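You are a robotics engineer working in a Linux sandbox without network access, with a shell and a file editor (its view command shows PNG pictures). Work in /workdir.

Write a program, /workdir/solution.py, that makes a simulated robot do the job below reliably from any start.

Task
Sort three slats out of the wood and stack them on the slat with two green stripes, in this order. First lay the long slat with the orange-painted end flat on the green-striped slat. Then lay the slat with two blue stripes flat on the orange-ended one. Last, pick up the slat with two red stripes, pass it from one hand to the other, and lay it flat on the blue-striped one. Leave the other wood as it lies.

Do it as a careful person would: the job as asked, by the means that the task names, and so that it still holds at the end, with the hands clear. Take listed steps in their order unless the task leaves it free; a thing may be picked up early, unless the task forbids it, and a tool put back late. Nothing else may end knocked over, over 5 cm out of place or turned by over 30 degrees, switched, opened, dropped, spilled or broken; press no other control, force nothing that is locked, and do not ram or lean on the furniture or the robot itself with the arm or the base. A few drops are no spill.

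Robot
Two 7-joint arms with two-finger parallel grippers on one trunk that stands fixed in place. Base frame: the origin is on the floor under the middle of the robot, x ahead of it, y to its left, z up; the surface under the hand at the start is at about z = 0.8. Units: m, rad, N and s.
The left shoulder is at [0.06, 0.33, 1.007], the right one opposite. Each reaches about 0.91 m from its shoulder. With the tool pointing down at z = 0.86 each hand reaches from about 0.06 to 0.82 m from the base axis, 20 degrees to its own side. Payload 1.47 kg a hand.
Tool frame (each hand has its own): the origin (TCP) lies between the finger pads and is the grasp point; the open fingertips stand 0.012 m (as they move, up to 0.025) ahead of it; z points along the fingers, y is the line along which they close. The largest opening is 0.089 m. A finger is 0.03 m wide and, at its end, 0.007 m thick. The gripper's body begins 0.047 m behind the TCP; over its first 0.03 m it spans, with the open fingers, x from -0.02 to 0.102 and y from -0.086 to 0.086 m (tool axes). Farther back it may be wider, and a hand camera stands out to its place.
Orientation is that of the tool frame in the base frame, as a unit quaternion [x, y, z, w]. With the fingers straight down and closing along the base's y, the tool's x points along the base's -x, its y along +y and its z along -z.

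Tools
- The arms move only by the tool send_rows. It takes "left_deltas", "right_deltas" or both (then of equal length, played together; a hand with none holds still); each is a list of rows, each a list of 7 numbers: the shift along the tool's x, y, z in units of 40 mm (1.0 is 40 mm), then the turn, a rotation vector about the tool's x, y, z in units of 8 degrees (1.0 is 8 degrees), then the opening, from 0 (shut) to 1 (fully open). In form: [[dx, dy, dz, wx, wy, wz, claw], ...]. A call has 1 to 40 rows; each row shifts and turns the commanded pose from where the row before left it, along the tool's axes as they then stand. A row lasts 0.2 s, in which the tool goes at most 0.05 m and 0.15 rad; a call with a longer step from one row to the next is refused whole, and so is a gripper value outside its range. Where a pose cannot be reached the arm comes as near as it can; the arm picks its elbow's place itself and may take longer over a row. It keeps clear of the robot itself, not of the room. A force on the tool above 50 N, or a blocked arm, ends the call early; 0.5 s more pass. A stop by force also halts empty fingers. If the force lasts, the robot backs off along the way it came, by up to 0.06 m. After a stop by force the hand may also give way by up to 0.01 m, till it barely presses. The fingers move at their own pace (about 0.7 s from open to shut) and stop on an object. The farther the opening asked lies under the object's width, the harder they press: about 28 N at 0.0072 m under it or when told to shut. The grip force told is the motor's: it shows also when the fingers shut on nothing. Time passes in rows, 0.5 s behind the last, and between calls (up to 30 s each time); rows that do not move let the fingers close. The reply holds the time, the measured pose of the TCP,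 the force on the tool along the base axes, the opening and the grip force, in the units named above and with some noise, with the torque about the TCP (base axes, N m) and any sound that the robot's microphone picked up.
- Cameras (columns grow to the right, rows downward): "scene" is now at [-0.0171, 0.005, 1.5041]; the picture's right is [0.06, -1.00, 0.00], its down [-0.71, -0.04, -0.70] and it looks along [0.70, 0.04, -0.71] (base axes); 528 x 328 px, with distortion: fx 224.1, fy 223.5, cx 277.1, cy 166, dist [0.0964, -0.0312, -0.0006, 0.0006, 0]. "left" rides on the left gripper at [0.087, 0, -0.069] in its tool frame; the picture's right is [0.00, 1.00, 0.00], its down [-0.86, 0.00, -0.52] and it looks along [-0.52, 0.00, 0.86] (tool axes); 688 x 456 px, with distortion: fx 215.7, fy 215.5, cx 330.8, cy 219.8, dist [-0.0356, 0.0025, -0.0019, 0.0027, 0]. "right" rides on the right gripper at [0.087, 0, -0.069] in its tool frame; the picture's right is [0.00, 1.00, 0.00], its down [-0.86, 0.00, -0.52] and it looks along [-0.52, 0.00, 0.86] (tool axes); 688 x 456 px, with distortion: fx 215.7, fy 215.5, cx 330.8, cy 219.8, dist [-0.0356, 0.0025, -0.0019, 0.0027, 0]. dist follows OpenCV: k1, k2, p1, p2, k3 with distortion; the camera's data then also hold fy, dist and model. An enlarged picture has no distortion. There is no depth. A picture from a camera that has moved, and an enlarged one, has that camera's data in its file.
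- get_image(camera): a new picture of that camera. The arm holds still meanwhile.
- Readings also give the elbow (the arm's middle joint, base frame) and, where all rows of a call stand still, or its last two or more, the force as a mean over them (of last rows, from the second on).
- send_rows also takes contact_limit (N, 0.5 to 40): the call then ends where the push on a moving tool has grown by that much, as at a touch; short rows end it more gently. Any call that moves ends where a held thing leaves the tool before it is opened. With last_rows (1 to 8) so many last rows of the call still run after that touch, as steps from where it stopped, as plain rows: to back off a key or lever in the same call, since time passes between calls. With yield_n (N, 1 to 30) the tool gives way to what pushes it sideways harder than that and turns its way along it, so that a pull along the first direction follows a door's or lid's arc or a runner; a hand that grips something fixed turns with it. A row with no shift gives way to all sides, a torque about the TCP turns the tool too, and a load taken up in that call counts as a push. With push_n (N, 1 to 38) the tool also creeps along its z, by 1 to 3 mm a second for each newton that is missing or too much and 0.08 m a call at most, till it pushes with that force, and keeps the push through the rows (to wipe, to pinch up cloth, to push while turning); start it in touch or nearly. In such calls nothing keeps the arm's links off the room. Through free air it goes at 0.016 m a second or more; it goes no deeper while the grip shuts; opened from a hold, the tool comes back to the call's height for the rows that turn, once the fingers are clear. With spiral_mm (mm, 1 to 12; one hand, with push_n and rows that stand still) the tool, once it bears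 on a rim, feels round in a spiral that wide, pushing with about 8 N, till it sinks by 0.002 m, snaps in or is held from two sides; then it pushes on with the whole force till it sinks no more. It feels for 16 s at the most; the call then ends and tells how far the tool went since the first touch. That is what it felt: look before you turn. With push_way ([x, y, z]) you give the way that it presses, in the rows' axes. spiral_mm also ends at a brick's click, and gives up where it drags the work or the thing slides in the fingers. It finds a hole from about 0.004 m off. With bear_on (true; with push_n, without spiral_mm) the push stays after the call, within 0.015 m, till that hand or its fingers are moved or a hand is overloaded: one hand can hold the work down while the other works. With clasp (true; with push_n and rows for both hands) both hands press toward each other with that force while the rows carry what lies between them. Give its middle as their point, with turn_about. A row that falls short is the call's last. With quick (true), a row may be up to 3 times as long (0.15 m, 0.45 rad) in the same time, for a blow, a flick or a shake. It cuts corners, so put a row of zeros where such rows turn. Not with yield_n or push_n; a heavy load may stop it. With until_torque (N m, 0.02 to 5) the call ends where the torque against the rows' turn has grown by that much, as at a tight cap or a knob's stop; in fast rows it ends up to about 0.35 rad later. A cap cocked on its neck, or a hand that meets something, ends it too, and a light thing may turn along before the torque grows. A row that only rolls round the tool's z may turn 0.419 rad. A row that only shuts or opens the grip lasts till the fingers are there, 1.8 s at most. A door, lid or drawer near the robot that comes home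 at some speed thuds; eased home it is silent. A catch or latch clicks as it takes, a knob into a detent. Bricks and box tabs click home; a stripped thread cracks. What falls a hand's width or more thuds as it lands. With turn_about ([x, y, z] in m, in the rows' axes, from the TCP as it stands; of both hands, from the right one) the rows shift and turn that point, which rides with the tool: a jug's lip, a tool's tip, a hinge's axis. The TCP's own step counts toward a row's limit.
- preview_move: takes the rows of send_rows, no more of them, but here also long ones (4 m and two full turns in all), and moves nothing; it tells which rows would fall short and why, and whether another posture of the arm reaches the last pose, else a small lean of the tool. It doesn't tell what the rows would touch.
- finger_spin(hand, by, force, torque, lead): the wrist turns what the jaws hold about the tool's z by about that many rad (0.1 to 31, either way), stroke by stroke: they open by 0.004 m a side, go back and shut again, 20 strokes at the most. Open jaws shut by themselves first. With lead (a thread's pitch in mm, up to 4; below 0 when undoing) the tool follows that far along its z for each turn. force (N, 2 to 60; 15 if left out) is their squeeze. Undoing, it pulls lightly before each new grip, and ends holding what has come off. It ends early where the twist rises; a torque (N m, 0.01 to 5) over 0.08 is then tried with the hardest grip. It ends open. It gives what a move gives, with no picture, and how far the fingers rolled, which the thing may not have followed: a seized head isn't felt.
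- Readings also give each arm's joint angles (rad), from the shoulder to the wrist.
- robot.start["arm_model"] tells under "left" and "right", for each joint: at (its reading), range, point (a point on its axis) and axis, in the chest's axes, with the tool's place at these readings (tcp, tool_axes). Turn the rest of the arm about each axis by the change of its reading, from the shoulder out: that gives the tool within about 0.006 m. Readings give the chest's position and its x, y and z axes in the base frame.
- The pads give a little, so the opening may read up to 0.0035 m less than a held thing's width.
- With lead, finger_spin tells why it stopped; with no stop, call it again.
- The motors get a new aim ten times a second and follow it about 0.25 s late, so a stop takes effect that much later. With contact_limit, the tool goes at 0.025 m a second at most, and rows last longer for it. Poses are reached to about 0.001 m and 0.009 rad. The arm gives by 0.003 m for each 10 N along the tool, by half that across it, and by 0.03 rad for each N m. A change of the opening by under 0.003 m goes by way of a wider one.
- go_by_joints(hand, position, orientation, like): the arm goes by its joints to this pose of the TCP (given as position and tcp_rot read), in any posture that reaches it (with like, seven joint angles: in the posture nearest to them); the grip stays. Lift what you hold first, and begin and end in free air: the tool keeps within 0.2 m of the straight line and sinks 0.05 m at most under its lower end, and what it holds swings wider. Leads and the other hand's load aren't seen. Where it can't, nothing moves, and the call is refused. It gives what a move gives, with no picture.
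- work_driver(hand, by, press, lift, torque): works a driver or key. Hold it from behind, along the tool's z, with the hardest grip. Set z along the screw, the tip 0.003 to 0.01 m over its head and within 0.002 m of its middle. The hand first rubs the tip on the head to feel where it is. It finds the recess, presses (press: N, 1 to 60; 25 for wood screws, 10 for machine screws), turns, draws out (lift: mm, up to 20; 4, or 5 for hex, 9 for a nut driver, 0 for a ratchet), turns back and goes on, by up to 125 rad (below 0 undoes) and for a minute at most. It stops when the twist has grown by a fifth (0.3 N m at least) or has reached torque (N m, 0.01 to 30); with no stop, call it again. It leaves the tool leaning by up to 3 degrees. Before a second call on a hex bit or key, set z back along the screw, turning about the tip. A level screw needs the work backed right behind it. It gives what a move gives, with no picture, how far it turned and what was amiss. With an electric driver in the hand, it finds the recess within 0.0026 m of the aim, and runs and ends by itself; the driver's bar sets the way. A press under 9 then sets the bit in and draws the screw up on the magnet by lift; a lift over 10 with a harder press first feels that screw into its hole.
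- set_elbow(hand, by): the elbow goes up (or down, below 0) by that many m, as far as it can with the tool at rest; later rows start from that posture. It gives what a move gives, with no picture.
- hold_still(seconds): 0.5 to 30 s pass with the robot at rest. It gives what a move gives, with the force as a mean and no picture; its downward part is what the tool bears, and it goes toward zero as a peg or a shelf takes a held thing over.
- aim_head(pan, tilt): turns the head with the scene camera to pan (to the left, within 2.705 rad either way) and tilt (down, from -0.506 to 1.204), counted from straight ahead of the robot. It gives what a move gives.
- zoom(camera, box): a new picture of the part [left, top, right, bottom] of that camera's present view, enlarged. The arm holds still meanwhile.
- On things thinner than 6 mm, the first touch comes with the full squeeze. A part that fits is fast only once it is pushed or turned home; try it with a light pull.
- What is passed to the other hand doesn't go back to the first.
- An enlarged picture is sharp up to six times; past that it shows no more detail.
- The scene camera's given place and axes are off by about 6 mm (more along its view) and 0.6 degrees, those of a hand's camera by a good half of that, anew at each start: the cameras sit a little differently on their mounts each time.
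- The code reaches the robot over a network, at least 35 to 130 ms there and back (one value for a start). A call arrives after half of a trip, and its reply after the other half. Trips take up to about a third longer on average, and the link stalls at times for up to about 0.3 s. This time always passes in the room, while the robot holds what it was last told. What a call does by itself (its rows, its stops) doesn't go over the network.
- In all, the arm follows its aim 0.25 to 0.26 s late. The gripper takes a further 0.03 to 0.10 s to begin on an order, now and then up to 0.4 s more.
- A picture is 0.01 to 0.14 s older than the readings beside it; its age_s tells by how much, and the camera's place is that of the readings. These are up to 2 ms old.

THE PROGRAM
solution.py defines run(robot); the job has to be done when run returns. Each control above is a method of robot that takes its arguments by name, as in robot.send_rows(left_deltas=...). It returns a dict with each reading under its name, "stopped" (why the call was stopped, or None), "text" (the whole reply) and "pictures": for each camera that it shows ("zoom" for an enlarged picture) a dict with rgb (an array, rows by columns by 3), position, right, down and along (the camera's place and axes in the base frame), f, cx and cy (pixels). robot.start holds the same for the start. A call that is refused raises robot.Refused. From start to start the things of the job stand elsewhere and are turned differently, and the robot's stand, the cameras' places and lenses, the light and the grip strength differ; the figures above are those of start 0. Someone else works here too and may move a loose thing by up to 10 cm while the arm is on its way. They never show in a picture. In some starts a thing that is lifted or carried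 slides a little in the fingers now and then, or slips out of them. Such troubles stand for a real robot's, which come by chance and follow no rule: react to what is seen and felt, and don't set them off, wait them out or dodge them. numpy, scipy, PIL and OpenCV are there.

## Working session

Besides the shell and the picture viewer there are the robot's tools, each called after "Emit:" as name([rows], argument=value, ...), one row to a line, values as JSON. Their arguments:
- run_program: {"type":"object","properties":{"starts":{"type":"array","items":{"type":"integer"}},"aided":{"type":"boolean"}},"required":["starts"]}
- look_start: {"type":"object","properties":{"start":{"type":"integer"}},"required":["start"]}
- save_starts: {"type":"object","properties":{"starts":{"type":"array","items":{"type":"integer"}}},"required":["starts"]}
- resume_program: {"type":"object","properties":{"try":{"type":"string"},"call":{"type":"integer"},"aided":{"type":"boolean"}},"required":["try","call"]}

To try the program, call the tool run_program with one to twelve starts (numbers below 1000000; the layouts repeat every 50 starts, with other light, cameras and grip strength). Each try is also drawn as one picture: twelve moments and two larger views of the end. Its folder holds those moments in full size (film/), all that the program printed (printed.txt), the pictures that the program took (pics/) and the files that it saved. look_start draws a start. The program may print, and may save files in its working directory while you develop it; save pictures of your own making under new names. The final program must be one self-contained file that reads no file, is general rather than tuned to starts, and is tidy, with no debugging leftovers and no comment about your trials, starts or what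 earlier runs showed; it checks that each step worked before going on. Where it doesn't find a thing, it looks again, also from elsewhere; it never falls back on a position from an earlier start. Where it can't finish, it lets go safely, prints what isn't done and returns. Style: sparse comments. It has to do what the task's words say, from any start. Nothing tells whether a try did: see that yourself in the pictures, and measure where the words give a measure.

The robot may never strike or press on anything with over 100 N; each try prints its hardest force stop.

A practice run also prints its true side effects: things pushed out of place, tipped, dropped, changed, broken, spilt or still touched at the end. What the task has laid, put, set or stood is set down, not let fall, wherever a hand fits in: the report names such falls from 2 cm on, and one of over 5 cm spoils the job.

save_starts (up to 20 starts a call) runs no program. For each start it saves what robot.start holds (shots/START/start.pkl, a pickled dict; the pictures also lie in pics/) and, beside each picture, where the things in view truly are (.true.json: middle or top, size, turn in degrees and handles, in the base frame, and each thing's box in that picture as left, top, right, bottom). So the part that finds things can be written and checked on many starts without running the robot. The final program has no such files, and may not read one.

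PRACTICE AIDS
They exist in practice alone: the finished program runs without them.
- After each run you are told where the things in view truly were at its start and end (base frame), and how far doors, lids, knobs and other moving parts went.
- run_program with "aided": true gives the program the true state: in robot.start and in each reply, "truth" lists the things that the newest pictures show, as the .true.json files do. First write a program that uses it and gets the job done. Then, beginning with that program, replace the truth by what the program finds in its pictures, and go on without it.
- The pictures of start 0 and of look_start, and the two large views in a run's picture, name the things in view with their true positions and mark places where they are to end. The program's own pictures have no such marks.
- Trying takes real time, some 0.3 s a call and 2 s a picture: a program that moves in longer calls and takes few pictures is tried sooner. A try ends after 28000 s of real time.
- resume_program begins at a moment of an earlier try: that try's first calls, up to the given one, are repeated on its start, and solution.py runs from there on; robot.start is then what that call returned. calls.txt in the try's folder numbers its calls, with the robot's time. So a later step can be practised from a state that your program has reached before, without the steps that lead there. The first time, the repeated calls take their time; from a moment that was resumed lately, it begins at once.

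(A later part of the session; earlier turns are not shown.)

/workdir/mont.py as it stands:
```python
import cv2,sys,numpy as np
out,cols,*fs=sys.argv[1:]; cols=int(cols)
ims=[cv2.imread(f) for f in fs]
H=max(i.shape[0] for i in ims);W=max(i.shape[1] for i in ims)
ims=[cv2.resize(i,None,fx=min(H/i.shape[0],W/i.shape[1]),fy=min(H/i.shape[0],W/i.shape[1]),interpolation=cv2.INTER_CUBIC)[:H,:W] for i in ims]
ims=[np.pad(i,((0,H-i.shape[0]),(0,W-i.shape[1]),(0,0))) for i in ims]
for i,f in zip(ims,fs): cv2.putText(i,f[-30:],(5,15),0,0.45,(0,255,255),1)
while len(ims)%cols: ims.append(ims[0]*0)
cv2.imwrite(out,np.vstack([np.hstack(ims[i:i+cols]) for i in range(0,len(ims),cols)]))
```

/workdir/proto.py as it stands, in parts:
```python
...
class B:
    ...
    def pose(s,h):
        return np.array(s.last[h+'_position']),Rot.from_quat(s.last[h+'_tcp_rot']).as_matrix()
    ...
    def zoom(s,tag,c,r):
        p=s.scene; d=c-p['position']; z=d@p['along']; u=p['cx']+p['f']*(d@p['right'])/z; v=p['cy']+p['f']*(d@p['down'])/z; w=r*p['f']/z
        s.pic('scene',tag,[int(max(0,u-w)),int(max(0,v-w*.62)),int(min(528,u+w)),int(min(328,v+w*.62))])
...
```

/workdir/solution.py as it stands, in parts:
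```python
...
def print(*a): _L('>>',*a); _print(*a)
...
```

```bash
cd /workdir && cat > lg.sh <<'E'
#!/bin/sh
# lg.sh RUN FROM TO : condensed log between call numbers
awk -v a=$2 -v b=$3 '/^  #/{n=substr($1,2)+0} n>=a&&n<=b' runs/$1/log.txt | sed -e 's/; the commanded pose.*//' -e 's/stopped in row/row/' -e 's/np.True_/T/;s/np.False_/F/' | grep -v 'get_image\|zoom scene' | cut -c1-170
E
chmod +x lg.sh; grep -n '>>' runs/007_start2/log.txt; ./lg.sh 007_start2 20 32; echo ...; ./lg.sh 007_start2 112 177
```

```text
65:>> Trying again: the orange-ended slat slipped out of the left hand.
120:>> The orange-ended slat lies on the green-striped slat.
189:>> The blue-striped slat lies on the orange-ended slat.
253:>> Trying again: the left hand did not get to its place.
316:>> The red-striped slat has passed from the right hand to the left.
337:>> The red-striped slat lies on the blue-striped slat.
  #20 left 43.4 1 [0.7548, 0.3431, 0.8956] F [-0.2, 0.1, 0.5] op 0.0888 q [-0.2, 1.0, 0.4, 0.8, -0.3, 1.4, 0.5]  
_best orange n25 [0.7599 0.3453 0.857 ] yaw -155.3 pitch 0.0 roll -0.0 sides 1.00 ends 0 mark 0.00 sc 0.99
confirm True
  #22 left 44.6 1 [0.755, 0.3431, 0.8869] F [-0.5, -0.1, -0.1] op 0.0888 q [-0.2, 1.0, 0.4, 0.8, -0.3, 1.4, 0.5]  
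  #23 left 46.2 5 [0.7534, 0.344, 0.8685] F [0.6, -0.6, 0.4] op 0.0888 q [-0.2, 1.0, 0.4, 0.9, -0.3, 1.3, 0.5]  
  #24 left 47.9 1 [0.7535, 0.3437, 0.8691] F [-0.1, 0.9, 0.7] op 0.0555 q [-0.2, 1.0, 0.4, 0.9, -0.3, 1.3, 0.5]  
      T orange [0.756, 0.345, 0.853] 24.0 1 [0.845, 0.862]
_best orange n7 [0.7599 0.3471 0.8571] yaw -155.3 pitch 0.0 roll 0.1 sides 0.93 ends 0 mark 0.00 sc 0.82
align_camera [ 1.40424685e-05  4.64465606e-04 -3.59421999e-03]
grasp ('held', 'flip 0 outset -0.0008 lean 0.004 depth 0.0134')
  #26 left 49.9 4 [0.7545, 0.3443, 0.908] F [0.4, 0.9, -3.0] op 0.0555 q [-0.2, 1.0, 0.4, 0.8, -0.3, 1.4, 0.5]  
      T orange [0.757, 0.346, 0.892] 24.0 1 [0.883, 0.9]
_best orange n9 [0.7522 0.3439 0.8989] yaw -155.4 pitch -0.0 roll 0.0 sides 0.91 ends 0 mark 0.00 sc 0.78
gauge (T, 'flip 0 outset -0.0008 lean 0.004 depth 0.0127')
  #28 left 54.8 18 [0.5979, -0.0384, 0.9105] F [-0.5, 0.2, -2.2] op 0.0555 q [0.4, 0.7, 0.3, 1.2, -0.2, 1.2, 2.1]  
      T orange [0.598, -0.035, 0.884] 80.0 0 [0.876, 0.893]
_best green- n3 [ 0.4602 -0.1338  0.815 ] yaw -99.3 pitch -0.0 roll 0.0 sides 1.00 ends 2 mark 1.00 sc 2.18
check_base [ 0.4603 -0.1339  0.815 ] yaw -99.5 pitch 0.0 roll 0.0
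_best orange n9 [ 0.5951 -0.0496  0.8927] yaw -99.6 pitch 0.1 roll -0.0 sides 1.00 ends 0 mark 0.00 sc 0.91
gauge (T, 'flip 0 outset -0.0008 lean 0.004 depth 0.0039')
  #31 left 57.5 9 [0.4936, -0.111, 0.9138] F [-0.7, -1.6, -0.3] op 0.0 q [0.5, 0.6, 0.4, 1.4, -0.2, 1.2, 2.3] row 7 (left hand): the held thing left the tool; the comman 
      T orange [0.52, -0.1, 0.823] 82.0 1 [0.815, 0.831]
  #32 hold_still  
>> Trying again: the orange-ended slat slipped out of the left hand.
...
_best red-st n15 [ 0.76   -0.3817  0.8143] yaw -65.9 pitch 0.0 roll 0.1 sides 1.00 ends 1 mark 0.00 sc 1.50
confirm True
  #113 right 187.1 4 [0.7625, -0.3864, 0.8651] F [-0.4, -0.4, -0.6] op 0.0 q [0.2, 1.1, -0.7, 0.7, 0.6, 1.4, 0.9]  
  #114 right 188.2 2 [0.7625, -0.3865, 0.8494] F [-0.5, 0.4, -0.6] op 0.0 q [0.2, 1.1, -0.8, 0.8, 0.7, 1.4, 0.8]  
  #115 right 190.4 11 [0.763, -0.3854, 0.8393] F [0.0, -0.2, -0.8] op 0.0 q [0.2, 1.1, -0.7, 0.8, 0.7, 1.4, 0.8] row 8 (right hand): touch
  #116 right 191.5 2 [0.7629, -0.387, 0.8488] F [-0.2, -0.3, 0.0] op 0.0 q [0.2, 1.1, -0.7, 0.8, 0.7, 1.4, 0.9]  
  #117 right 192.8 1 [0.763, -0.3869, 0.8487] F [-0.3, 0.7, 0.1] op 0.0886 q [0.2, 1.1, -0.7, 0.8, 0.7, 1.4, 0.9]  
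_best red-st n15 [ 0.7633 -0.3888  0.8147] yaw -65.9 pitch -0.0 roll 0.0 sides 1.00 ends 0 mark 0.00 sc 1.08
confirm True
  #119 right 194.2 1 [0.7608, -0.3872, 0.8413] F [-0.7, -0.3, 0.0] op 0.0886 q [0.2, 1.1, -0.7, 0.8, 0.7, 1.4, 0.8]  
  #120 right 196.0 6 [0.7628, -0.3845, 0.8191] F [0.7, 0.8, -0.9] op 0.0886 q [0.2, 1.2, -0.7, 0.8, 0.7, 1.3, 0.8]  
  #121 right 197.6 1 [0.7628, -0.3855, 0.8192] F [0.1, 0.2, 0.4] op 0.073 q [0.2, 1.2, -0.7, 0.8, 0.7, 1.3, 0.8]  
      T red-st [0.763, -0.385, 0.807] -66.0 0 [0.8, 0.815]
align_camera [ 1.09090859e-05  8.21694360e-04 -2.51315032e-03]
grasp ('held', 'flip 3 outset -0.0003 lean 0.004 depth 0.0135')
  #122 right 199.0 4 [0.7628, -0.3855, 0.8599] F [1.0, 0.2, -2.1] op 0.073 q [0.2, 1.1, -0.7, 0.8, 0.7, 1.4, 0.9]  
      T red-st [0.763, -0.385, 0.848] -66.0 0 [0.841, 0.856]
_best red-st n9 [ 0.7637 -0.3855  0.8553] yaw -65.9 pitch -0.0 roll -0.1 sides 1.00 ends 0 mark 0.00 sc 0.87
gauge (T, 'flip 3 outset -0.0003 lean 0.004 depth 0.0131')
  #124 right 202.4 10 [0.5629, -0.2562, 0.8613] F [0.3, 0.0, -1.7] op 0.073 q [1.2, 0.5, -1.1, 2.0, 0.6, 1.0, 1.5]  
      T red-st [0.563, -0.256, 0.845] -99.0 0 [0.836, 0.854]
_best blue-s n3 [ 0.461  -0.1298  0.845 ] yaw -98.8 pitch 0.0 roll 0.0 sides 1.00 ends 1 mark 1.00 sc 1.81
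check_base [ 0.4611 -0.1298  0.845 ] yaw -98.9 pitch 0.0 roll 0.0
  #126 preview_move  every row is in reach
choose_taking_grip flip 0 outset 0.1012 lean 0.000 depth 0.0220
  #127 left 207.6 22 [0.579, -0.1234, 0.9299] F [0.0, -0.1, 0.6] op 0.0891 q [0.6, 0.9, 0.3, 0.8, -0.2, 1.5, 2.2]  
_best red-st n9 [ 0.5651 -0.2505  0.8524] yaw -99.2 pitch -0.2 roll -0.2 sides 1.00 ends 0 mark 0.00 sc 0.91
gauge (T, 'flip 3 outset -0.0003 lean 0.004 depth 0.0086')
  #129 left 210.3 5 [0.5857, -0.1615, 0.8875] F [-5.6, 6.2, 15.9] op 0.0891 q [0.8, 1.1, -0.0, 0.5, 0.1, 1.5, 2.1]  
      T red-st [0.561, -0.261, 0.837] -100.0 2 [0.827, 0.847]
  #130 left 211.3 2 [0.5818, -0.1597, 0.8809] F [-6.8, 8.5, 23.8] op 0.0891 q [0.8, 1.1, -0.0, 0.5, 0.1, 1.5, 2.1]  
      T red-st [0.558, -0.262, 0.831] -100.0 2 [0.819, 0.844]
  #131 left 212.0 1 [0.5809, -0.159, 0.88] F [-5.0, 9.2, 28.6] op 0.0891 q [0.8, 1.2, -0.1, 0.5, 0.1, 1.5, 2.2]  
>> Trying again: the left hand did not get to its place.
  #132 left 217.4 24 [0.2873, 0.5845, 1.1179] F [-0.3, 0.0, 0.2] op 0.0891 q [0.3, -0.7, -0.7, 2.0, -0.5, 1.7, 1.3]  
      T red-st [0.564, -0.256, 0.845] -99.0 0 [0.836, 0.854]
  #133 right 220.1 10 [0.7612, -0.3873, 0.8642] F [-0.1, 0.6, -2.3] op 0.073 q [0.2, 1.1, -0.7, 0.8, 0.6, 1.4, 0.9]  
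      T red-st [0.761, -0.387, 0.848] -66.0 0 [0.84, 0.856]
  #134 right 221.1 2 [0.7626, -0.3843, 0.8487] F [0.4, 0.3, -2.4] op 0.073 q [0.2, 1.1, -0.7, 0.8, 0.6, 1.4, 0.9]  
      T red-st [0.763, -0.384, 0.832] -66.0 0 [0.825, 0.84]
  #135 right 224.8 27 [0.7626, -0.3829, 0.8236] F [0.1, 0.2, -2.9] op 0.073 q [0.2, 1.1, -0.7, 0.8, 0.6, 1.3, 0.9] row 15 (right hand): touch
      T red-st [0.762, -0.383, 0.808] -66.0 0 [0.8, 0.815]
  #136 right 225.9 1 [0.7617, -0.3831, 0.8238] F [0.3, 0.2, 0.1] op 0.0888 q [0.2, 1.1, -0.7, 0.9, 0.6, 1.3, 0.9]  
  #137 right 227.5 5 [0.7611, -0.3839, 0.893] F [-0.1, 0.2, -0.8] op 0.0888 q [0.2, 1.1, -0.7, 0.7, 0.6, 1.5, 0.9]  
set_down [ 0.7627 -0.3832  0.8146] yaw -66.0 pitch 0.2 roll -0.2
  #138 right 231.5 17 [0.3025, -0.6013, 1.0738] F [-0.1, 0.9, -0.3] op 0.0888 q [0.4, -0.7, -0.8, 2.1, -0.5, 1.6, 1.3]  
_best red-st n521 [ 0.7609 -0.3839  0.8184] yaw -66.3 pitch 0.4 roll 0.0 sides 1.00 ends 2 mark 1.00 sc 2.12
  #140 right 238.0 17 [0.7233, -0.391, 1.007] F [0.3, -0.6, 0.7] op 0.0888 q [2.5, -0.9, -2.0, 1.0, -0.8, 1.5, -0.2]  
_best red-st n99 [ 0.7598 -0.3845  0.8146] yaw -66.0 pitch -0.1 roll -0.1 sides 1.00 ends 2 mark 1.00 sc 2.11
choose_grip flip 3 outset 0.0000 lean 0.000 depth 0.0135
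plan_slide [ 0. -0.  0.]
  #142 right 242.7 14 [0.7601, -0.386, 0.8924] F [0.0, -0.1, 0.2] op 0.0888 q [2.8, -1.1, -2.2, 0.7, -0.8, 1.5, 1.3]  
_best red-st n15 [ 0.7614 -0.3781  0.8144] yaw -65.9 pitch -0.0 roll 0.1 sides 1.00 ends 1 mark 0.09 sc 1.59
confirm True
  #144 right 244.9 4 [0.7648, -0.3822, 0.8655] F [0.3, 0.2, 0.2] op 0.0001 q [2.8, -1.2, -2.3, 0.7, -0.8, 1.5, 1.3]  
  #145 right 245.9 2 [0.763, -0.3835, 0.8502] F [0.0, -0.3, -0.2] op 0.0001 q [2.8, -1.2, -2.3, 0.8, -0.8, 1.4, 1.3]  
  #146 right 248.1 12 [0.7649, -0.3826, 0.8393] F [-0.4, -0.6, 0.2] op 0.0001 q [2.8, -1.2, -2.3, 0.8, -0.8, 1.4, 1.3] row 8 (right hand): touch
  #147 right 249.1 2 [0.7624, -0.3826, 0.8493] F [-0.5, -0.1, -0.1] op 0.0001 q [2.8, -1.2, -2.3, 0.8, -0.8, 1.4, 1.3]  
  #148 right 250.6 1 [0.7621, -0.3822, 0.8486] F [-0.1, -0.4, -0.5] op 0.0888 q [2.7, -1.2, -2.3, 0.8, -0.8, 1.4, 1.3]  
_best red-st n15 [ 0.7624 -0.3803  0.8144] yaw -66.0 pitch -0.0 roll 0.0 sides 1.00 ends 0 mark 0.00 sc 1.07
confirm True
  #150 right 251.7 1 [0.7631, -0.384, 0.8418] F [0.5, 0.2, 0.2] op 0.0888 q [2.8, -1.2, -2.3, 0.8, -0.8, 1.4, 1.3]  
  #151 right 253.6 6 [0.7654, -0.3834, 0.8181] F [-0.4, -0.4, -0.5] op 0.0888 q [2.8, -1.2, -2.3, 0.8, -0.8, 1.4, 1.3]  
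  #152 right 255.1 1 [0.7653, -0.3836, 0.8184] F [-0.5, 0.0, 1.2] op 0.0727 q [2.8, -1.2, -2.3, 0.8, -0.8, 1.4, 1.3]  
      T red-st [0.765, -0.382, 0.808] -66.0 0 [0.8, 0.815]
align_camera [ 1.09090859e-05  8.21694360e-04 -2.51315032e-03]
grasp ('held', 'flip 3 outset 0.0014 lean -0.001 depth 0.0143')
  #153 right 256.4 4 [0.7644, -0.3813, 0.8579] F [-0.8, -0.7, -3.3] op 0.0727 q [2.8, -1.2, -2.3, 0.7, -0.8, 1.5, 1.3]  
      T red-st [0.764, -0.38, 0.847] -66.0 0 [0.839, 0.855]
_best red-st n9 [ 0.7646 -0.3797  0.8541] yaw -65.9 pitch -0.1 roll -0.2 sides 1.00 ends 0 mark 0.00 sc 0.86
gauge (T, 'flip 3 outset 0.0014 lean -0.001 depth 0.0138')
  #155 right 260.5 10 [0.5646, -0.2599, 0.8616] F [-0.7, -0.4, -2.4] op 0.0727 q [2.3, -0.5, -2.1, 2.0, -0.5, 0.9, 2.2]  
      T red-st [0.565, -0.258, 0.851] -99.0 0 [0.842, 0.859]
_best blue-s n3 [ 0.4607 -0.1321  0.845 ] yaw -98.8 pitch 0.0 roll 0.0 sides 1.00 ends 1 mark 1.00 sc 1.84
check_base [ 0.4611 -0.1298  0.845 ] yaw -98.9 pitch 0.0 roll 0.0
  #157 preview_move  left hand would fall short: row 5 (row 5: the arm is stretched; short by 0.008 m and 0.0 rad; another posture of the arm reaches the last pose)
  #158 preview_move  every row is in reach
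choose_taking_grip flip 0 outset 0.1186 lean 0.000 depth 0.0220
  #159 left 265.9 22 [0.5895, -0.1131, 0.9275] F [-0.2, -0.2, 0.0] op 0.0891 q [0.7, 0.9, -0.1, 0.8, 0.1, 1.4, 2.1]  
_best red-st n9 [ 0.5643 -0.2654  0.8581] yaw -99.1 pitch -0.2 roll 0.3 sides 1.00 ends 0 mark 0.00 sc 0.90
gauge (T, 'flip 3 outset 0.0014 lean -0.001 depth 0.0140')
  #161 left 268.3 5 [0.5827, -0.1401, 0.881] F [1.2, 0.2, -0.2] op 0.0891 q [0.8, 1.0, -0.1, 0.8, 0.1, 1.4, 2.1]  
  #162 left 270.1 6 [0.5834, -0.1403, 0.8525] F [0.3, -0.2, -0.3] op 0.0891 q [0.8, 1.0, -0.1, 0.8, 0.1, 1.3, 2.1]  
  #163 left 271.7 1 [0.5833, -0.1407, 0.853] F [0.0, 0.2, 0.1] op 0.0724 q [0.8, 1.0, -0.1, 0.8, 0.1, 1.3, 2.1]  
_best red-st n55 [ 0.5647 -0.2587  0.8574] yaw -98.7 pitch -0.3 roll 0.9 sides 0.75 ends 1 mark 0.00 sc 0.89
gauge (T, 'flip 0 outset 0.1195 lean -0.000 depth 0.0227')
  #165 right 273.3 1 [0.5646, -0.2601, 0.8619] F [-0.2, 0.6, 0.1] op 0.0891 q [2.3, -0.5, -2.1, 2.0, -0.5, 0.9, 2.2]  
      T red-st [0.564, -0.258, 0.848] -99.0 1 [0.838, 0.858]
>> The red-striped slat has passed from the right hand to the left.
  #166 right 275.1 6 [0.5516, -0.3181, 0.9392] F [0.8, 0.1, 0.1] op 0.0891 q [2.0, -0.3, -1.8, 2.0, -0.3, 1.1, 2.0]  
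  #167 right 278.1 12 [0.3021, -0.6019, 1.0757] F [-0.5, 0.3, 0.1] op 0.0891 q [1.7, 0.4, -2.7, 2.1, 0.2, 1.4, 0.6]  
_best red-st n55 [ 0.5635 -0.2586  0.8569] yaw -98.8 pitch -0.6 roll 0.7 sides 0.75 ends 1 mark 0.00 sc 0.91
gauge (T, 'flip 0 outset 0.1195 lean 0.002 depth 0.0232')
  #169 left 280.7 8 [0.4796, -0.0094, 0.8785] F [0.4, 0.2, -3.1] op 0.0724 q [0.8, 0.3, -0.1, 1.9, 0.1, 0.9, 2.0]  
      T red-st [0.461, -0.127, 0.877] -99.0 0 [0.868, 0.885]
_best red-st n55 [ 0.4603 -0.1273  0.8842] yaw -98.8 pitch 0.2 roll -0.2 sides 0.75 ends 1 mark 0.00 sc 0.94
gauge (T, 'flip 0 outset 0.1195 lean 0.002 depth 0.0229')
  #171 left 282.3 2 [0.4806, -0.014, 0.8685] F [0.2, 0.3, -2.2] op 0.0724 q [0.8, 0.3, -0.1, 1.9, 0.1, 0.9, 2.1]  
      T red-st [0.462, -0.132, 0.866] -99.0 0 [0.858, 0.874]
  #172 left 284.8 15 [0.4803, -0.0134, 0.8547] F [0.0, -0.1, -1.8] op 0.0724 q [0.8, 0.4, -0.1, 1.9, 0.1, 0.9, 2.1] row 10 (left hand): touch
      T red-st [0.461, -0.131, 0.852] -99.0 0 [0.845, 0.86]
  #173 left 285.8 1 [0.4802, -0.0143, 0.8549] F [0.7, 0.2, 0.3] op 0.0889 q [0.8, 0.4, -0.1, 1.9, 0.1, 0.9, 2.1]  
  #174 left 287.3 5 [0.4795, -0.0137, 0.9254] F [-0.4, 0.2, 0.3] op 0.0889 q [0.8, 0.3, -0.1, 1.8, 0.0, 1.0, 2.1]  
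set_down [ 0.4616 -0.1313  0.8605] yaw -99.0 pitch 0.2 roll 0.2
  #175 left 291.0 15 [0.4451, -0.1297, 1.0512] F [-0.5, 0.1, 1.2] op 0.0889 q [0.8, 0.5, 0.1, 1.2, -0.1, 1.5, 0.7]  
_best red-st n99 [ 0.4631 -0.1304  0.8584] yaw -98.8 pitch -0.4 roll -0.1 sides 1.00 ends 2 mark 1.00 sc 1.99
>> The red-striped slat lies on the blue-striped slat.
verify [ 0.4618 -0.1302  0.86  ] yaw -99.0 pitch 0.0 roll 0.0
  #177 left 296.8 20 [0.3002, 0.6013, 1.0798] F [-0.1, 0.2, 1.1] op 0.0889 q [0.1, -0.5, -0.7, 2.1, -0.3, 1.5, 1.1]  
```

View /workdir/runs/007_start2/film.png

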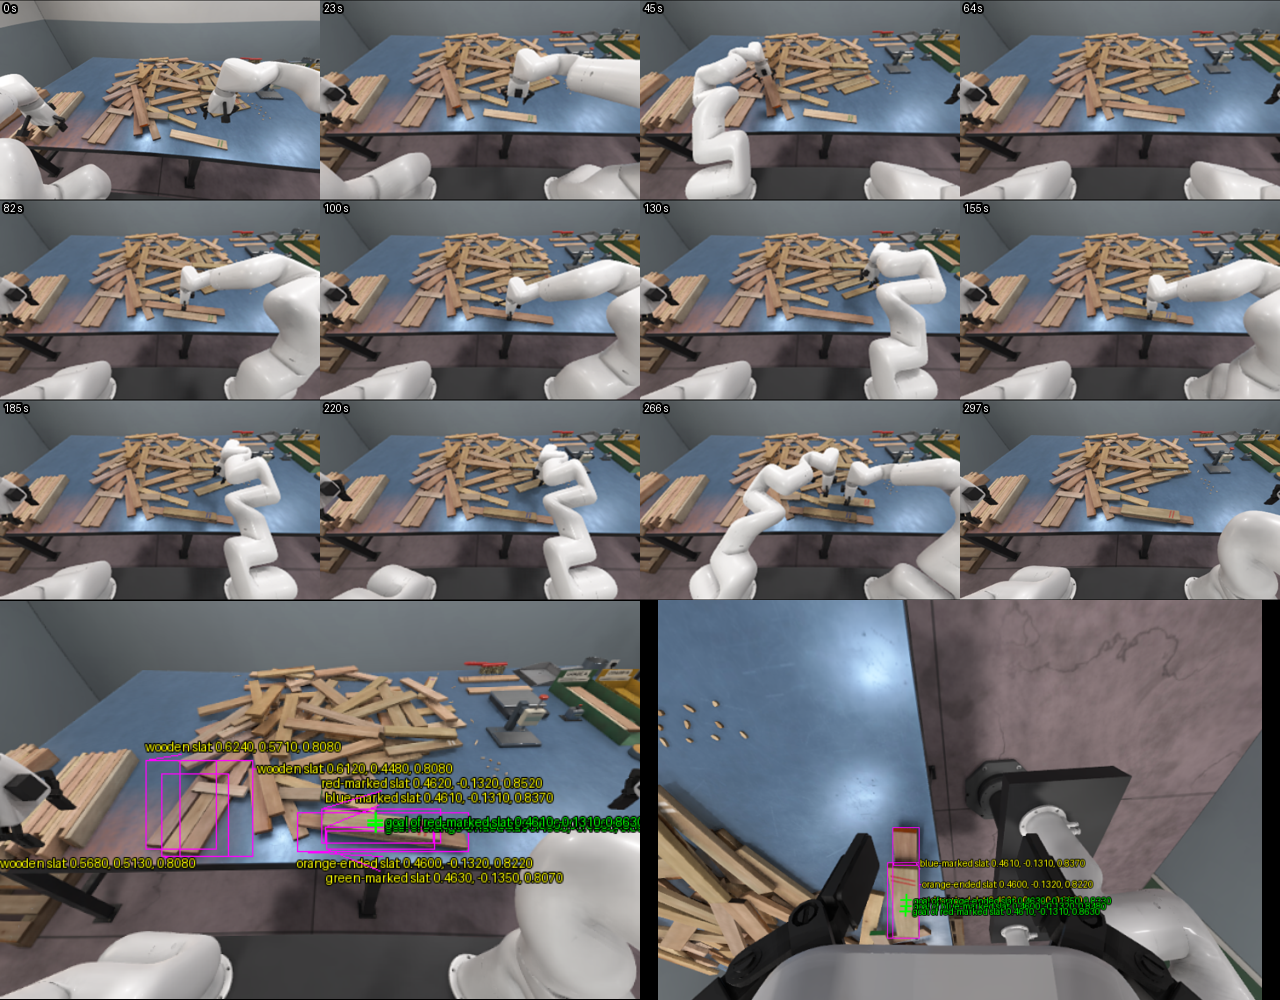

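```bash
cd /workdir && cat > x_look.py <<'E'
def run(robot):
    for k in ('left','right'): print(k, robot.start[k+'_position'], robot.start[k+'_elbow'], robot.start[k+'_joint angles'])
    robot.zoom(camera='scene', box=[220,60,400,200])
    robot.get_image(camera='left'); robot.get_image(camera='right')
    r=robot.send_rows(left_deltas=[[0.3,0,-0.5,0,0,0,1]]*4)
    print(r['text'][:300])
    r=robot.set_elbow(hand='right',by=0.15); print(r['text'][:200], r['time_s'], r['right_elbow'], r['right_joint angles'], r['right_position'])
    robot.zoom(camera='scene', box=[220,60,400,200])
    print(robot.start['arm_model']['right']['range'] if 'arm_model' in robot.start else '')
E
cp x_look.py solution.py; ./lg.sh 007_start0 118 141 | grep -A12 preview | cut -c1-130;  ./lg.sh 007_start1 118 141 | grep -A12 preview | cut -c1-130
```

```text
  #122 preview_move  every row is in reach
choose_taking_grip flip 0 outset 0.1249 lean 0.000 depth 0.0220
  #123 left 191.9 5 [0.5244, -0.1099, 0.8939] F [0.7, -0.1, 0.6] op 0.0886 q [0.6, 0.7, 0.2, 1.2, -0.1, 1.3, 2.2]  
_best red-st n9 [ 0.4899 -0.2594  0.8196] yaw -102.3 pitch -0.6 roll -3.6 sides 1.00 ends 0 mark 0.00 sc 0.86
gauge (T, 'flip 3 outset -0.0008 lean 0.096 depth 0.0080')
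  #125 left 194.4 6 [0.5179, -0.1364, 0.84] F [1.0, -0.4, -0.5] op 0.0886 q [0.7, 0.8, 0.2, 1.2, -0.1, 1.2, 2.2]  
  #126 left 196.0 5 [0.5161, -0.1374, 0.8156] F [-0.7, 0.4, -0.9] op 0.0886 q [0.7, 0.9, 0.2, 1.2, -0.1, 1.1, 2.2]  
  #127 left 197.7 1 [0.5178, -0.1385, 0.8202] F [1.9, 0.7, 6.4] op 0.0724 q [0.7, 0.8, 0.2, 1.2, -0.1, 1.1, 2.2]  
_best red-st n55 [ 0.4901 -0.26    0.8192] yaw -102.5 pitch -0.3 roll -2.9 sides 1.00 ends 0 mark 0.00 sc 0.91
gauge (T, 'flip 0 outset 0.1246 lean 0.004 depth 0.0173')
  #129 right 199.3 1 [0.4912, -0.2566, 0.8295] F [-0.2, -0.4, -0.2] op 0.0885 q [0.9, 0.2, -0.7, 2.3, 0.1, 0.8, 1.9]  
>> The red-striped slat has passed from the right hand to the left.
  #130 right 201.0 6 [0.4839, -0.3102, 0.9139] F [0.3, 0.4, -0.1] op 0.0885 q [0.9, -0.0, -0.8, 2.2, -0.1, 1.0, 1.9]  
  #121 preview_move  every row is in reach
choose_taking_grip flip 0 outset 0.1266 lean 0.000 depth 0.0220
  #122 left 201.8 5 [0.5365, -0.0985, 0.9057] F [-0.1, 0.4, 0.9] op 0.0889 q [0.5, 0.8, 0.4, 1.2, -0.3, 1.4, 2.4]  
_best red-st n9 [ 0.5288 -0.2508  0.8272] yaw -92.3 pitch -3.0 roll -2.8 sides 1.00 ends 0 mark 0.00 sc 0.84
gauge (T, 'flip 3 outset -0.0004 lean 0.105 depth 0.0143')
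  #124 left 204.4 6 [0.5345, -0.1276, 0.8538] F [-0.1, 0.1, -0.2] op 0.0889 q [0.5, 0.9, 0.4, 1.1, -0.3, 1.3, 2.4]  
  #125 left 206.0 5 [0.5348, -0.1273, 0.8288] F [-0.4, -1.3, -0.4] op 0.0889 q [0.5, 0.9, 0.4, 1.1, -0.3, 1.2, 2.5]  
  #126 left 207.7 1 [0.5345, -0.1278, 0.829] F [-1.2, -0.6, 0.1] op 0.0722 q [0.5, 0.9, 0.4, 1.1, -0.3, 1.2, 2.4]  
_best red-st n55 [ 0.5296 -0.2535  0.8261] yaw -92.8 pitch -2.5 roll -2.6 sides 1.00 ends 0 mark 0.00 sc 0.76
gauge (T, 'flip 0 outset 0.1257 lean 0.007 depth 0.0204')
  #128 right 209.4 1 [0.5293, -0.2522, 0.83] F [-0.1, -0.1, 0.1] op 0.0889 q [0.8, 0.3, -0.7, 2.1, 0.2, 0.8, 1.6]  
      T red-st [0.529, -0.252, 0.818] -93.0 4 [0.8, 0.835]
>> The red-striped slat has passed from the right hand to the left.
```

Emit:
resume_program(try="007_start2", call=129)

```text
start 2: the program ran to its end; ended at 211 s after 6 calls; force stops 0; side effects: slat r2 was dragged, not carried; picture: runs/008_start2/film.png
truly, at the start (base frame, m): orange-ended slat middle [0.757, 0.343, 0.853], turned 25.0 degrees; green-marked slat middle [0.463, -0.135, 0.807], turned 81.0 degrees; blue-marked slat middle [0.764, -0.432, 0.807], turned -67.0 degrees; red-marked slat middle [0.822, -0.391, 0.807], turned -67.0 degrees; wooden slat middle [0.568, 0.513, 0.808], turned -7.0 degrees; wooden slat middle [0.624, 0.571, 0.808], turned -6.0 degrees; wooden slat middle [0.612, 0.448, 0.808], turned -7.0 degrees; white-ended offcut middle [0.654, 0.463, 0.823], turned -98.0 degrees; wooden slat middle [0.642, 0.06, 0.816], turned -112.0 degrees; blue-ended offcut middle [0.728, -0.075, 0.807], turned 22.0 degrees; wooden offcut middle [0.744, -0.12, 0.807], turned 23.0 degrees; wooden slat middle [0.632, 0.855, 0.829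], turned -172.0 degrees; wooden slat middle [0.594, 0.898, 0.829], turned -172.0 degrees; wooden slat middle [0.636, 0.872, 0.83], turned -172.0 degrees; wooden slat middle [0.797, -0.142, 0.822], turned -69.0 degrees; wooden slat middle [0.615, 0.918, 0.829], turned -172.0 degrees
truly, at the end (base frame, m): orange-ended slat middle [0.461, -0.133, 0.822], turned 81.0 degrees; green-marked slat middle [0.463, -0.135, 0.807], turned 81.0 degrees; blue-marked slat middle [0.747, -0.409, 0.807], turned -64.0 degrees; red-marked slat middle [0.8, -0.366, 0.807], turned -63.0 degrees; blue-ended offcut middle [0.728, -0.075, 0.807], turned 22.0 degrees; wooden offcut middle [0.744, -0.12, 0.807], turned 23.0 degrees; wooden slat middle [0.646, 0.06, 0.816], turned -111.0 degrees; wooden slat middle [0.797, -0.142, 0.822], turned -69.0 degrees; green-ended offcut middle [0.616, 0.152, 0.83], turned -99.0 degrees; wooden slat middle [0.887, -0.227, 0.807], turned -77.0 degrees; wooden slat middle [0.864, 0.022, 0.834], turned -67.0 degrees; wooden offcut middle [0.908, -0.088, 0.822], turned -69.0 degrees; wooden slat middle [0.612, 0.212, 0.807], turned 26.0 degrees; white-marked slat middle [0.908, -0.383, 0.838], turned -76.0 degrees; wooden slat middle [0.939, -0.122, 0.807], turned -77.0 degrees; wooden offcut middle [0.95, -0.326, 0.822], turned -98.0 degrees
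left [0.5814, -0.1594, 0.8768] [0.2751, 0.1339, 1.0785] [0.721, 1.154, 0.099, 0.515, -0.072, 1.468, 2.171]
right [0.5615, -0.2578, 0.8423] [0.1784, -0.1881, 1.2406] [1.131, 0.569, -1.091, 2.018, 0.623, 0.951, 1.449]
time_s: 210.1
left_position: [0.5846, -0.1132, 0.949]
left_tcp_rot: [0.763, 0.647, -0.004, -0.005]
left_ft_force: [-0.1, -0.6, 0.3]
left_moment: [-0.02, 0.0, 0.01]
left_opening: 0.0891
left_grip_force: 0.0
left_joint angles: [0.665, 0.937, 0.091, 0.689, -0.068, 1.525, 2.129]
left_elbow: [0.2674, 0.1
time_s: 211.3
left_position: [0.5845, -0.1136, 0.9487]
left_tcp_rot: [0.763, 0.646, -0.004, -0.005]
left_ft_force: [-0.2, -0.6, -0.5]
left_moment: [0.0, 0.0, 0.01]
left_opening: 0.0891
left_grip_force 211.3 [0.184, -0.25, 1.2679] [0.808, 0.365, -0.707, 2.042, 0.319, 0.846, 1.649] [0.5631, -0.2569, 0.8465]
[[-3.05433, 3.05433], [-2.02458, 2.05949], [-3.05433, 3.05433], [-0.05236, 3.15905], [-3.05433, 3.05433], [-1.65806, 3.10669], [-3.05433, 3.05433]]
```

```bash
cd /workdir && ./lg.sh 007_start0 113 125 | cut -c1-150;  ./lg.sh 007_start1 113 123 | cut -c1-150; ls runs/008_start2/pics | tail -12
```

```text
  #113 preview_move  every row is in reach
choose_taking_grip flip 0 outset 0.1019 lean 0.000 depth 0.0220
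  #114 left 182.6 4 [0.5226, -0.1232, 0.8994] F [0.1, 0.9, -0.5] op 0.0886 q [0.5, 0.7, 0.3, 1.3, -0.2, 1.2, 2.2]  
_best red-st n9 [ 0.4978 -0.2508  0.8361] yaw -101.0 pitch 2.1 roll -1.8 sides 1.00 ends 0 mark 0.00 sc 0.86
gauge (T, 'flip 3 outset -0.0008 lean 0.004 depth 0.0075')
  #116 left 184.6 4 [0.5208, -0.1527, 0.8668] F [-3.5, 4.8, 15.0] op 0.0886 q [0.6, 0.8, 0.3, 1.2, -0.2, 1.1, 2.2]  
      T red-st [0.494, -0.255, 0.82] -102.0 4 [0.8, 0.839]
  #117 left 185.5 2 [0.5198, -0.1522, 0.862] F [-4.3, 7.2, 25.0] op 0.0886 q [0.6, 0.8, 0.3, 1.2, -0.2, 1.1, 2.2]  
      T red-st [0.492, -0.257, 0.815] -102.0 3 [0.8, 0.83]
  #118 left 186.3 1 [0.5196, -0.1517, 0.8589] F [-5.5, 8.3, 32.2] op 0.0886 q [0.6, 0.8, 0.4, 1.2, -0.2, 1.1, 2.3]  
      T red-st [0.49, -0.258, 0.812] -102.0 3 [0.8, 0.824]
  #119 left 187.7 11 [0.5204, -0.152, 0.8576] F [0.4, 0.0, -0.9] op 0.0886 q [0.6, 0.8, 0.2, 1.2, -0.1, 1.1, 2.2] row 3 (left hand): touch (hand on th
  #120 left 189.2 5 [0.5238, -0.133, 0.9168] F [-0.2, -0.7, 0.0] op 0.0886 q [0.6, 0.7, 0.2, 1.2, -0.1, 1.2, 2.2]  
_best red-st n9 [ 0.4939 -0.2545  0.8111] yaw -104.1 pitch 4.7 roll -3.5 sides 0.46 ends 0 mark 0.00 sc 0.62
_best red-st n99 [ 0.4913 -0.2535  0.8195] yaw -102.3 pitch -0.6 roll -3.6 sides 1.00 ends 0 mark 0.00 sc 0.86
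gauge (T, 'flip 3 outset -0.0008 lean 0.096 depth 0.0080')
  #122 preview_move  every row is in reach
choose_taking_grip flip 0 outset 0.1249 lean 0.000 depth 0.0220
  #123 left 191.9 5 [0.5244, -0.1099, 0.8939] F [0.7, -0.1, 0.6] op 0.0886 q [0.6, 0.7, 0.2, 1.2, -0.1, 1.3, 2.2]  
_best red-st n9 [ 0.4899 -0.2594  0.8196] yaw -102.3 pitch -0.6 roll -3.6 sides 1.00 ends 0 mark 0.00 sc 0.86
gauge (T, 'flip 3 outset -0.0008 lean 0.096 depth 0.0080')
  #125 left 194.4 6 [0.5179, -0.1364, 0.84] F [1.0, -0.4, -0.5] op 0.0886 q [0.7, 0.8, 0.2, 1.2, -0.1, 1.2, 2.2]  
  #113 left 191.6 4 [0.537, -0.1163, 0.9064] F [0.0, 1.7, 0.4] op 0.0889 q [0.4, 0.7, 0.5, 1.2, -0.3, 1.2, 2.4]  
_best red-st n9 [ 0.5332 -0.2467  0.8398] yaw -91.6 pitch 1.7 roll -1.3 sides 1.00 ends 0 mark 0.00 sc 0.87
gauge (T, 'flip 3 outset -0.0004 lean 0.000 depth 0.0144')
  #115 left 194.1 5 [0.5393, -0.1486, 0.8681] F [-3.1, 3.3, 13.1] op 0.0889 q [0.5, 0.9, 0.5, 1.2, -0.3, 1.2, 2.5]  
      T red-st [0.532, -0.251, 0.826] -92.0 2 [0.815, 0.836]
  #116 left 195.1 2 [0.5376, -0.1474, 0.8637] F [-2.2, 4.3, 19.2] op 0.0889 q [0.5, 0.9, 0.4, 1.2, -0.3, 1.2, 2.5]  
      T red-st [0.53, -0.252, 0.822] -92.0 3 [0.81, 0.834]
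  #117 left 195.9 1 [0.5372, -0.1467, 0.8618] F [-2.5, 4.0, 22.2] op 0.0889 q [0.5, 0.9, 0.4, 1.2, -0.3, 1.2, 2.5]  
      T red-st [0.529, -0.252, 0.82] -92.0 3 [0.806, 0.834]
  #118 left 197.0 9 [0.5362, -0.1491, 0.8611] F [-0.2, -0.6, -0.7] op 0.0889 q [0.5, 0.9, 0.4, 1.2, -0.3, 1.2, 2.5] row 2 (left hand): touch (hand on 
      T red-st [0.529, -0.254, 0.819] -92.0 4 [0.801, 0.837]
  #119 left 198.6 5 [0.5375, -0.1277, 0.9209] F [-0.1, -0.8, -0.2] op 0.0889 q [0.5, 0.8, 0.4, 1.2, -0.3, 1.3, 2.4]  
_best red-st n9 [ 0.5324 -0.2493  0.8232] yaw -93.2 pitch 3.1 roll -2.7 sides 0.33 ends 0 mark 0.00 sc 0.46
_best red-st n99 [ 0.5289 -0.2463  0.8274] yaw -92.3 pitch -3.0 roll -2.8 sides 1.00 ends 0 mark 0.00 sc 0.84
gauge (T, 'flip 3 outset -0.0004 lean 0.105 depth 0.0144')
  #121 preview_move  every row is in reach
choose_taking_grip flip 0 outset 0.1266 lean 0.000 depth 0.0220
  #122 left 201.8 5 [0.5365, -0.0985, 0.9057] F [-0.1, 0.4, 0.9] op 0.0889 q [0.5, 0.8, 0.4, 1.2, -0.3, 1.4, 2.4]  
_best red-st n9 [ 0.5288 -0.2508  0.8272] yaw -92.3 pitch -3.0 roll -2.8 sides 1.00 ends 0 mark 0.00 sc 0.84
gauge (T, 'flip 3 outset -0.0004 lean 0.105 depth 0.0143')
157_zoom.json
157_zoom.png
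158_left.json
158_left.png
159_right.json
159_right.png
162_zoom.json
162_zoom.png
```

```bash
cd /workdir && python3 mont.py m.png 2 runs/008_start2/pics/157_zoom.png runs/008_start2/pics/162_zoom.png; grep -c . runs/008_start2/calls.txt; diff <(head -129 runs/007_start2/calls.txt) <(head -129 runs/008_start2/calls.txt) | head -20
```

```text
135
3c3
< 3 12.3 s aim_head
---
> 3 12.2 s aim_head
9c9
< 9 23.1 s get_image
---
> 9 23.0 s get_image
11,129c11,129
< 11 27.9 s send_rows
< 12 31.5 s send_rows
< 13 31.5 s get_image
< 14 36.1 s send_rows
< 15 36.1 s get_image
< 16 38.4 s send_rows
< 17 39.4 s send_rows
< 18 41.0 s send_rows
< 19 42.0 s send_rows
< 20 43.4 s send_rows
< 21 43.4 s get_image
```

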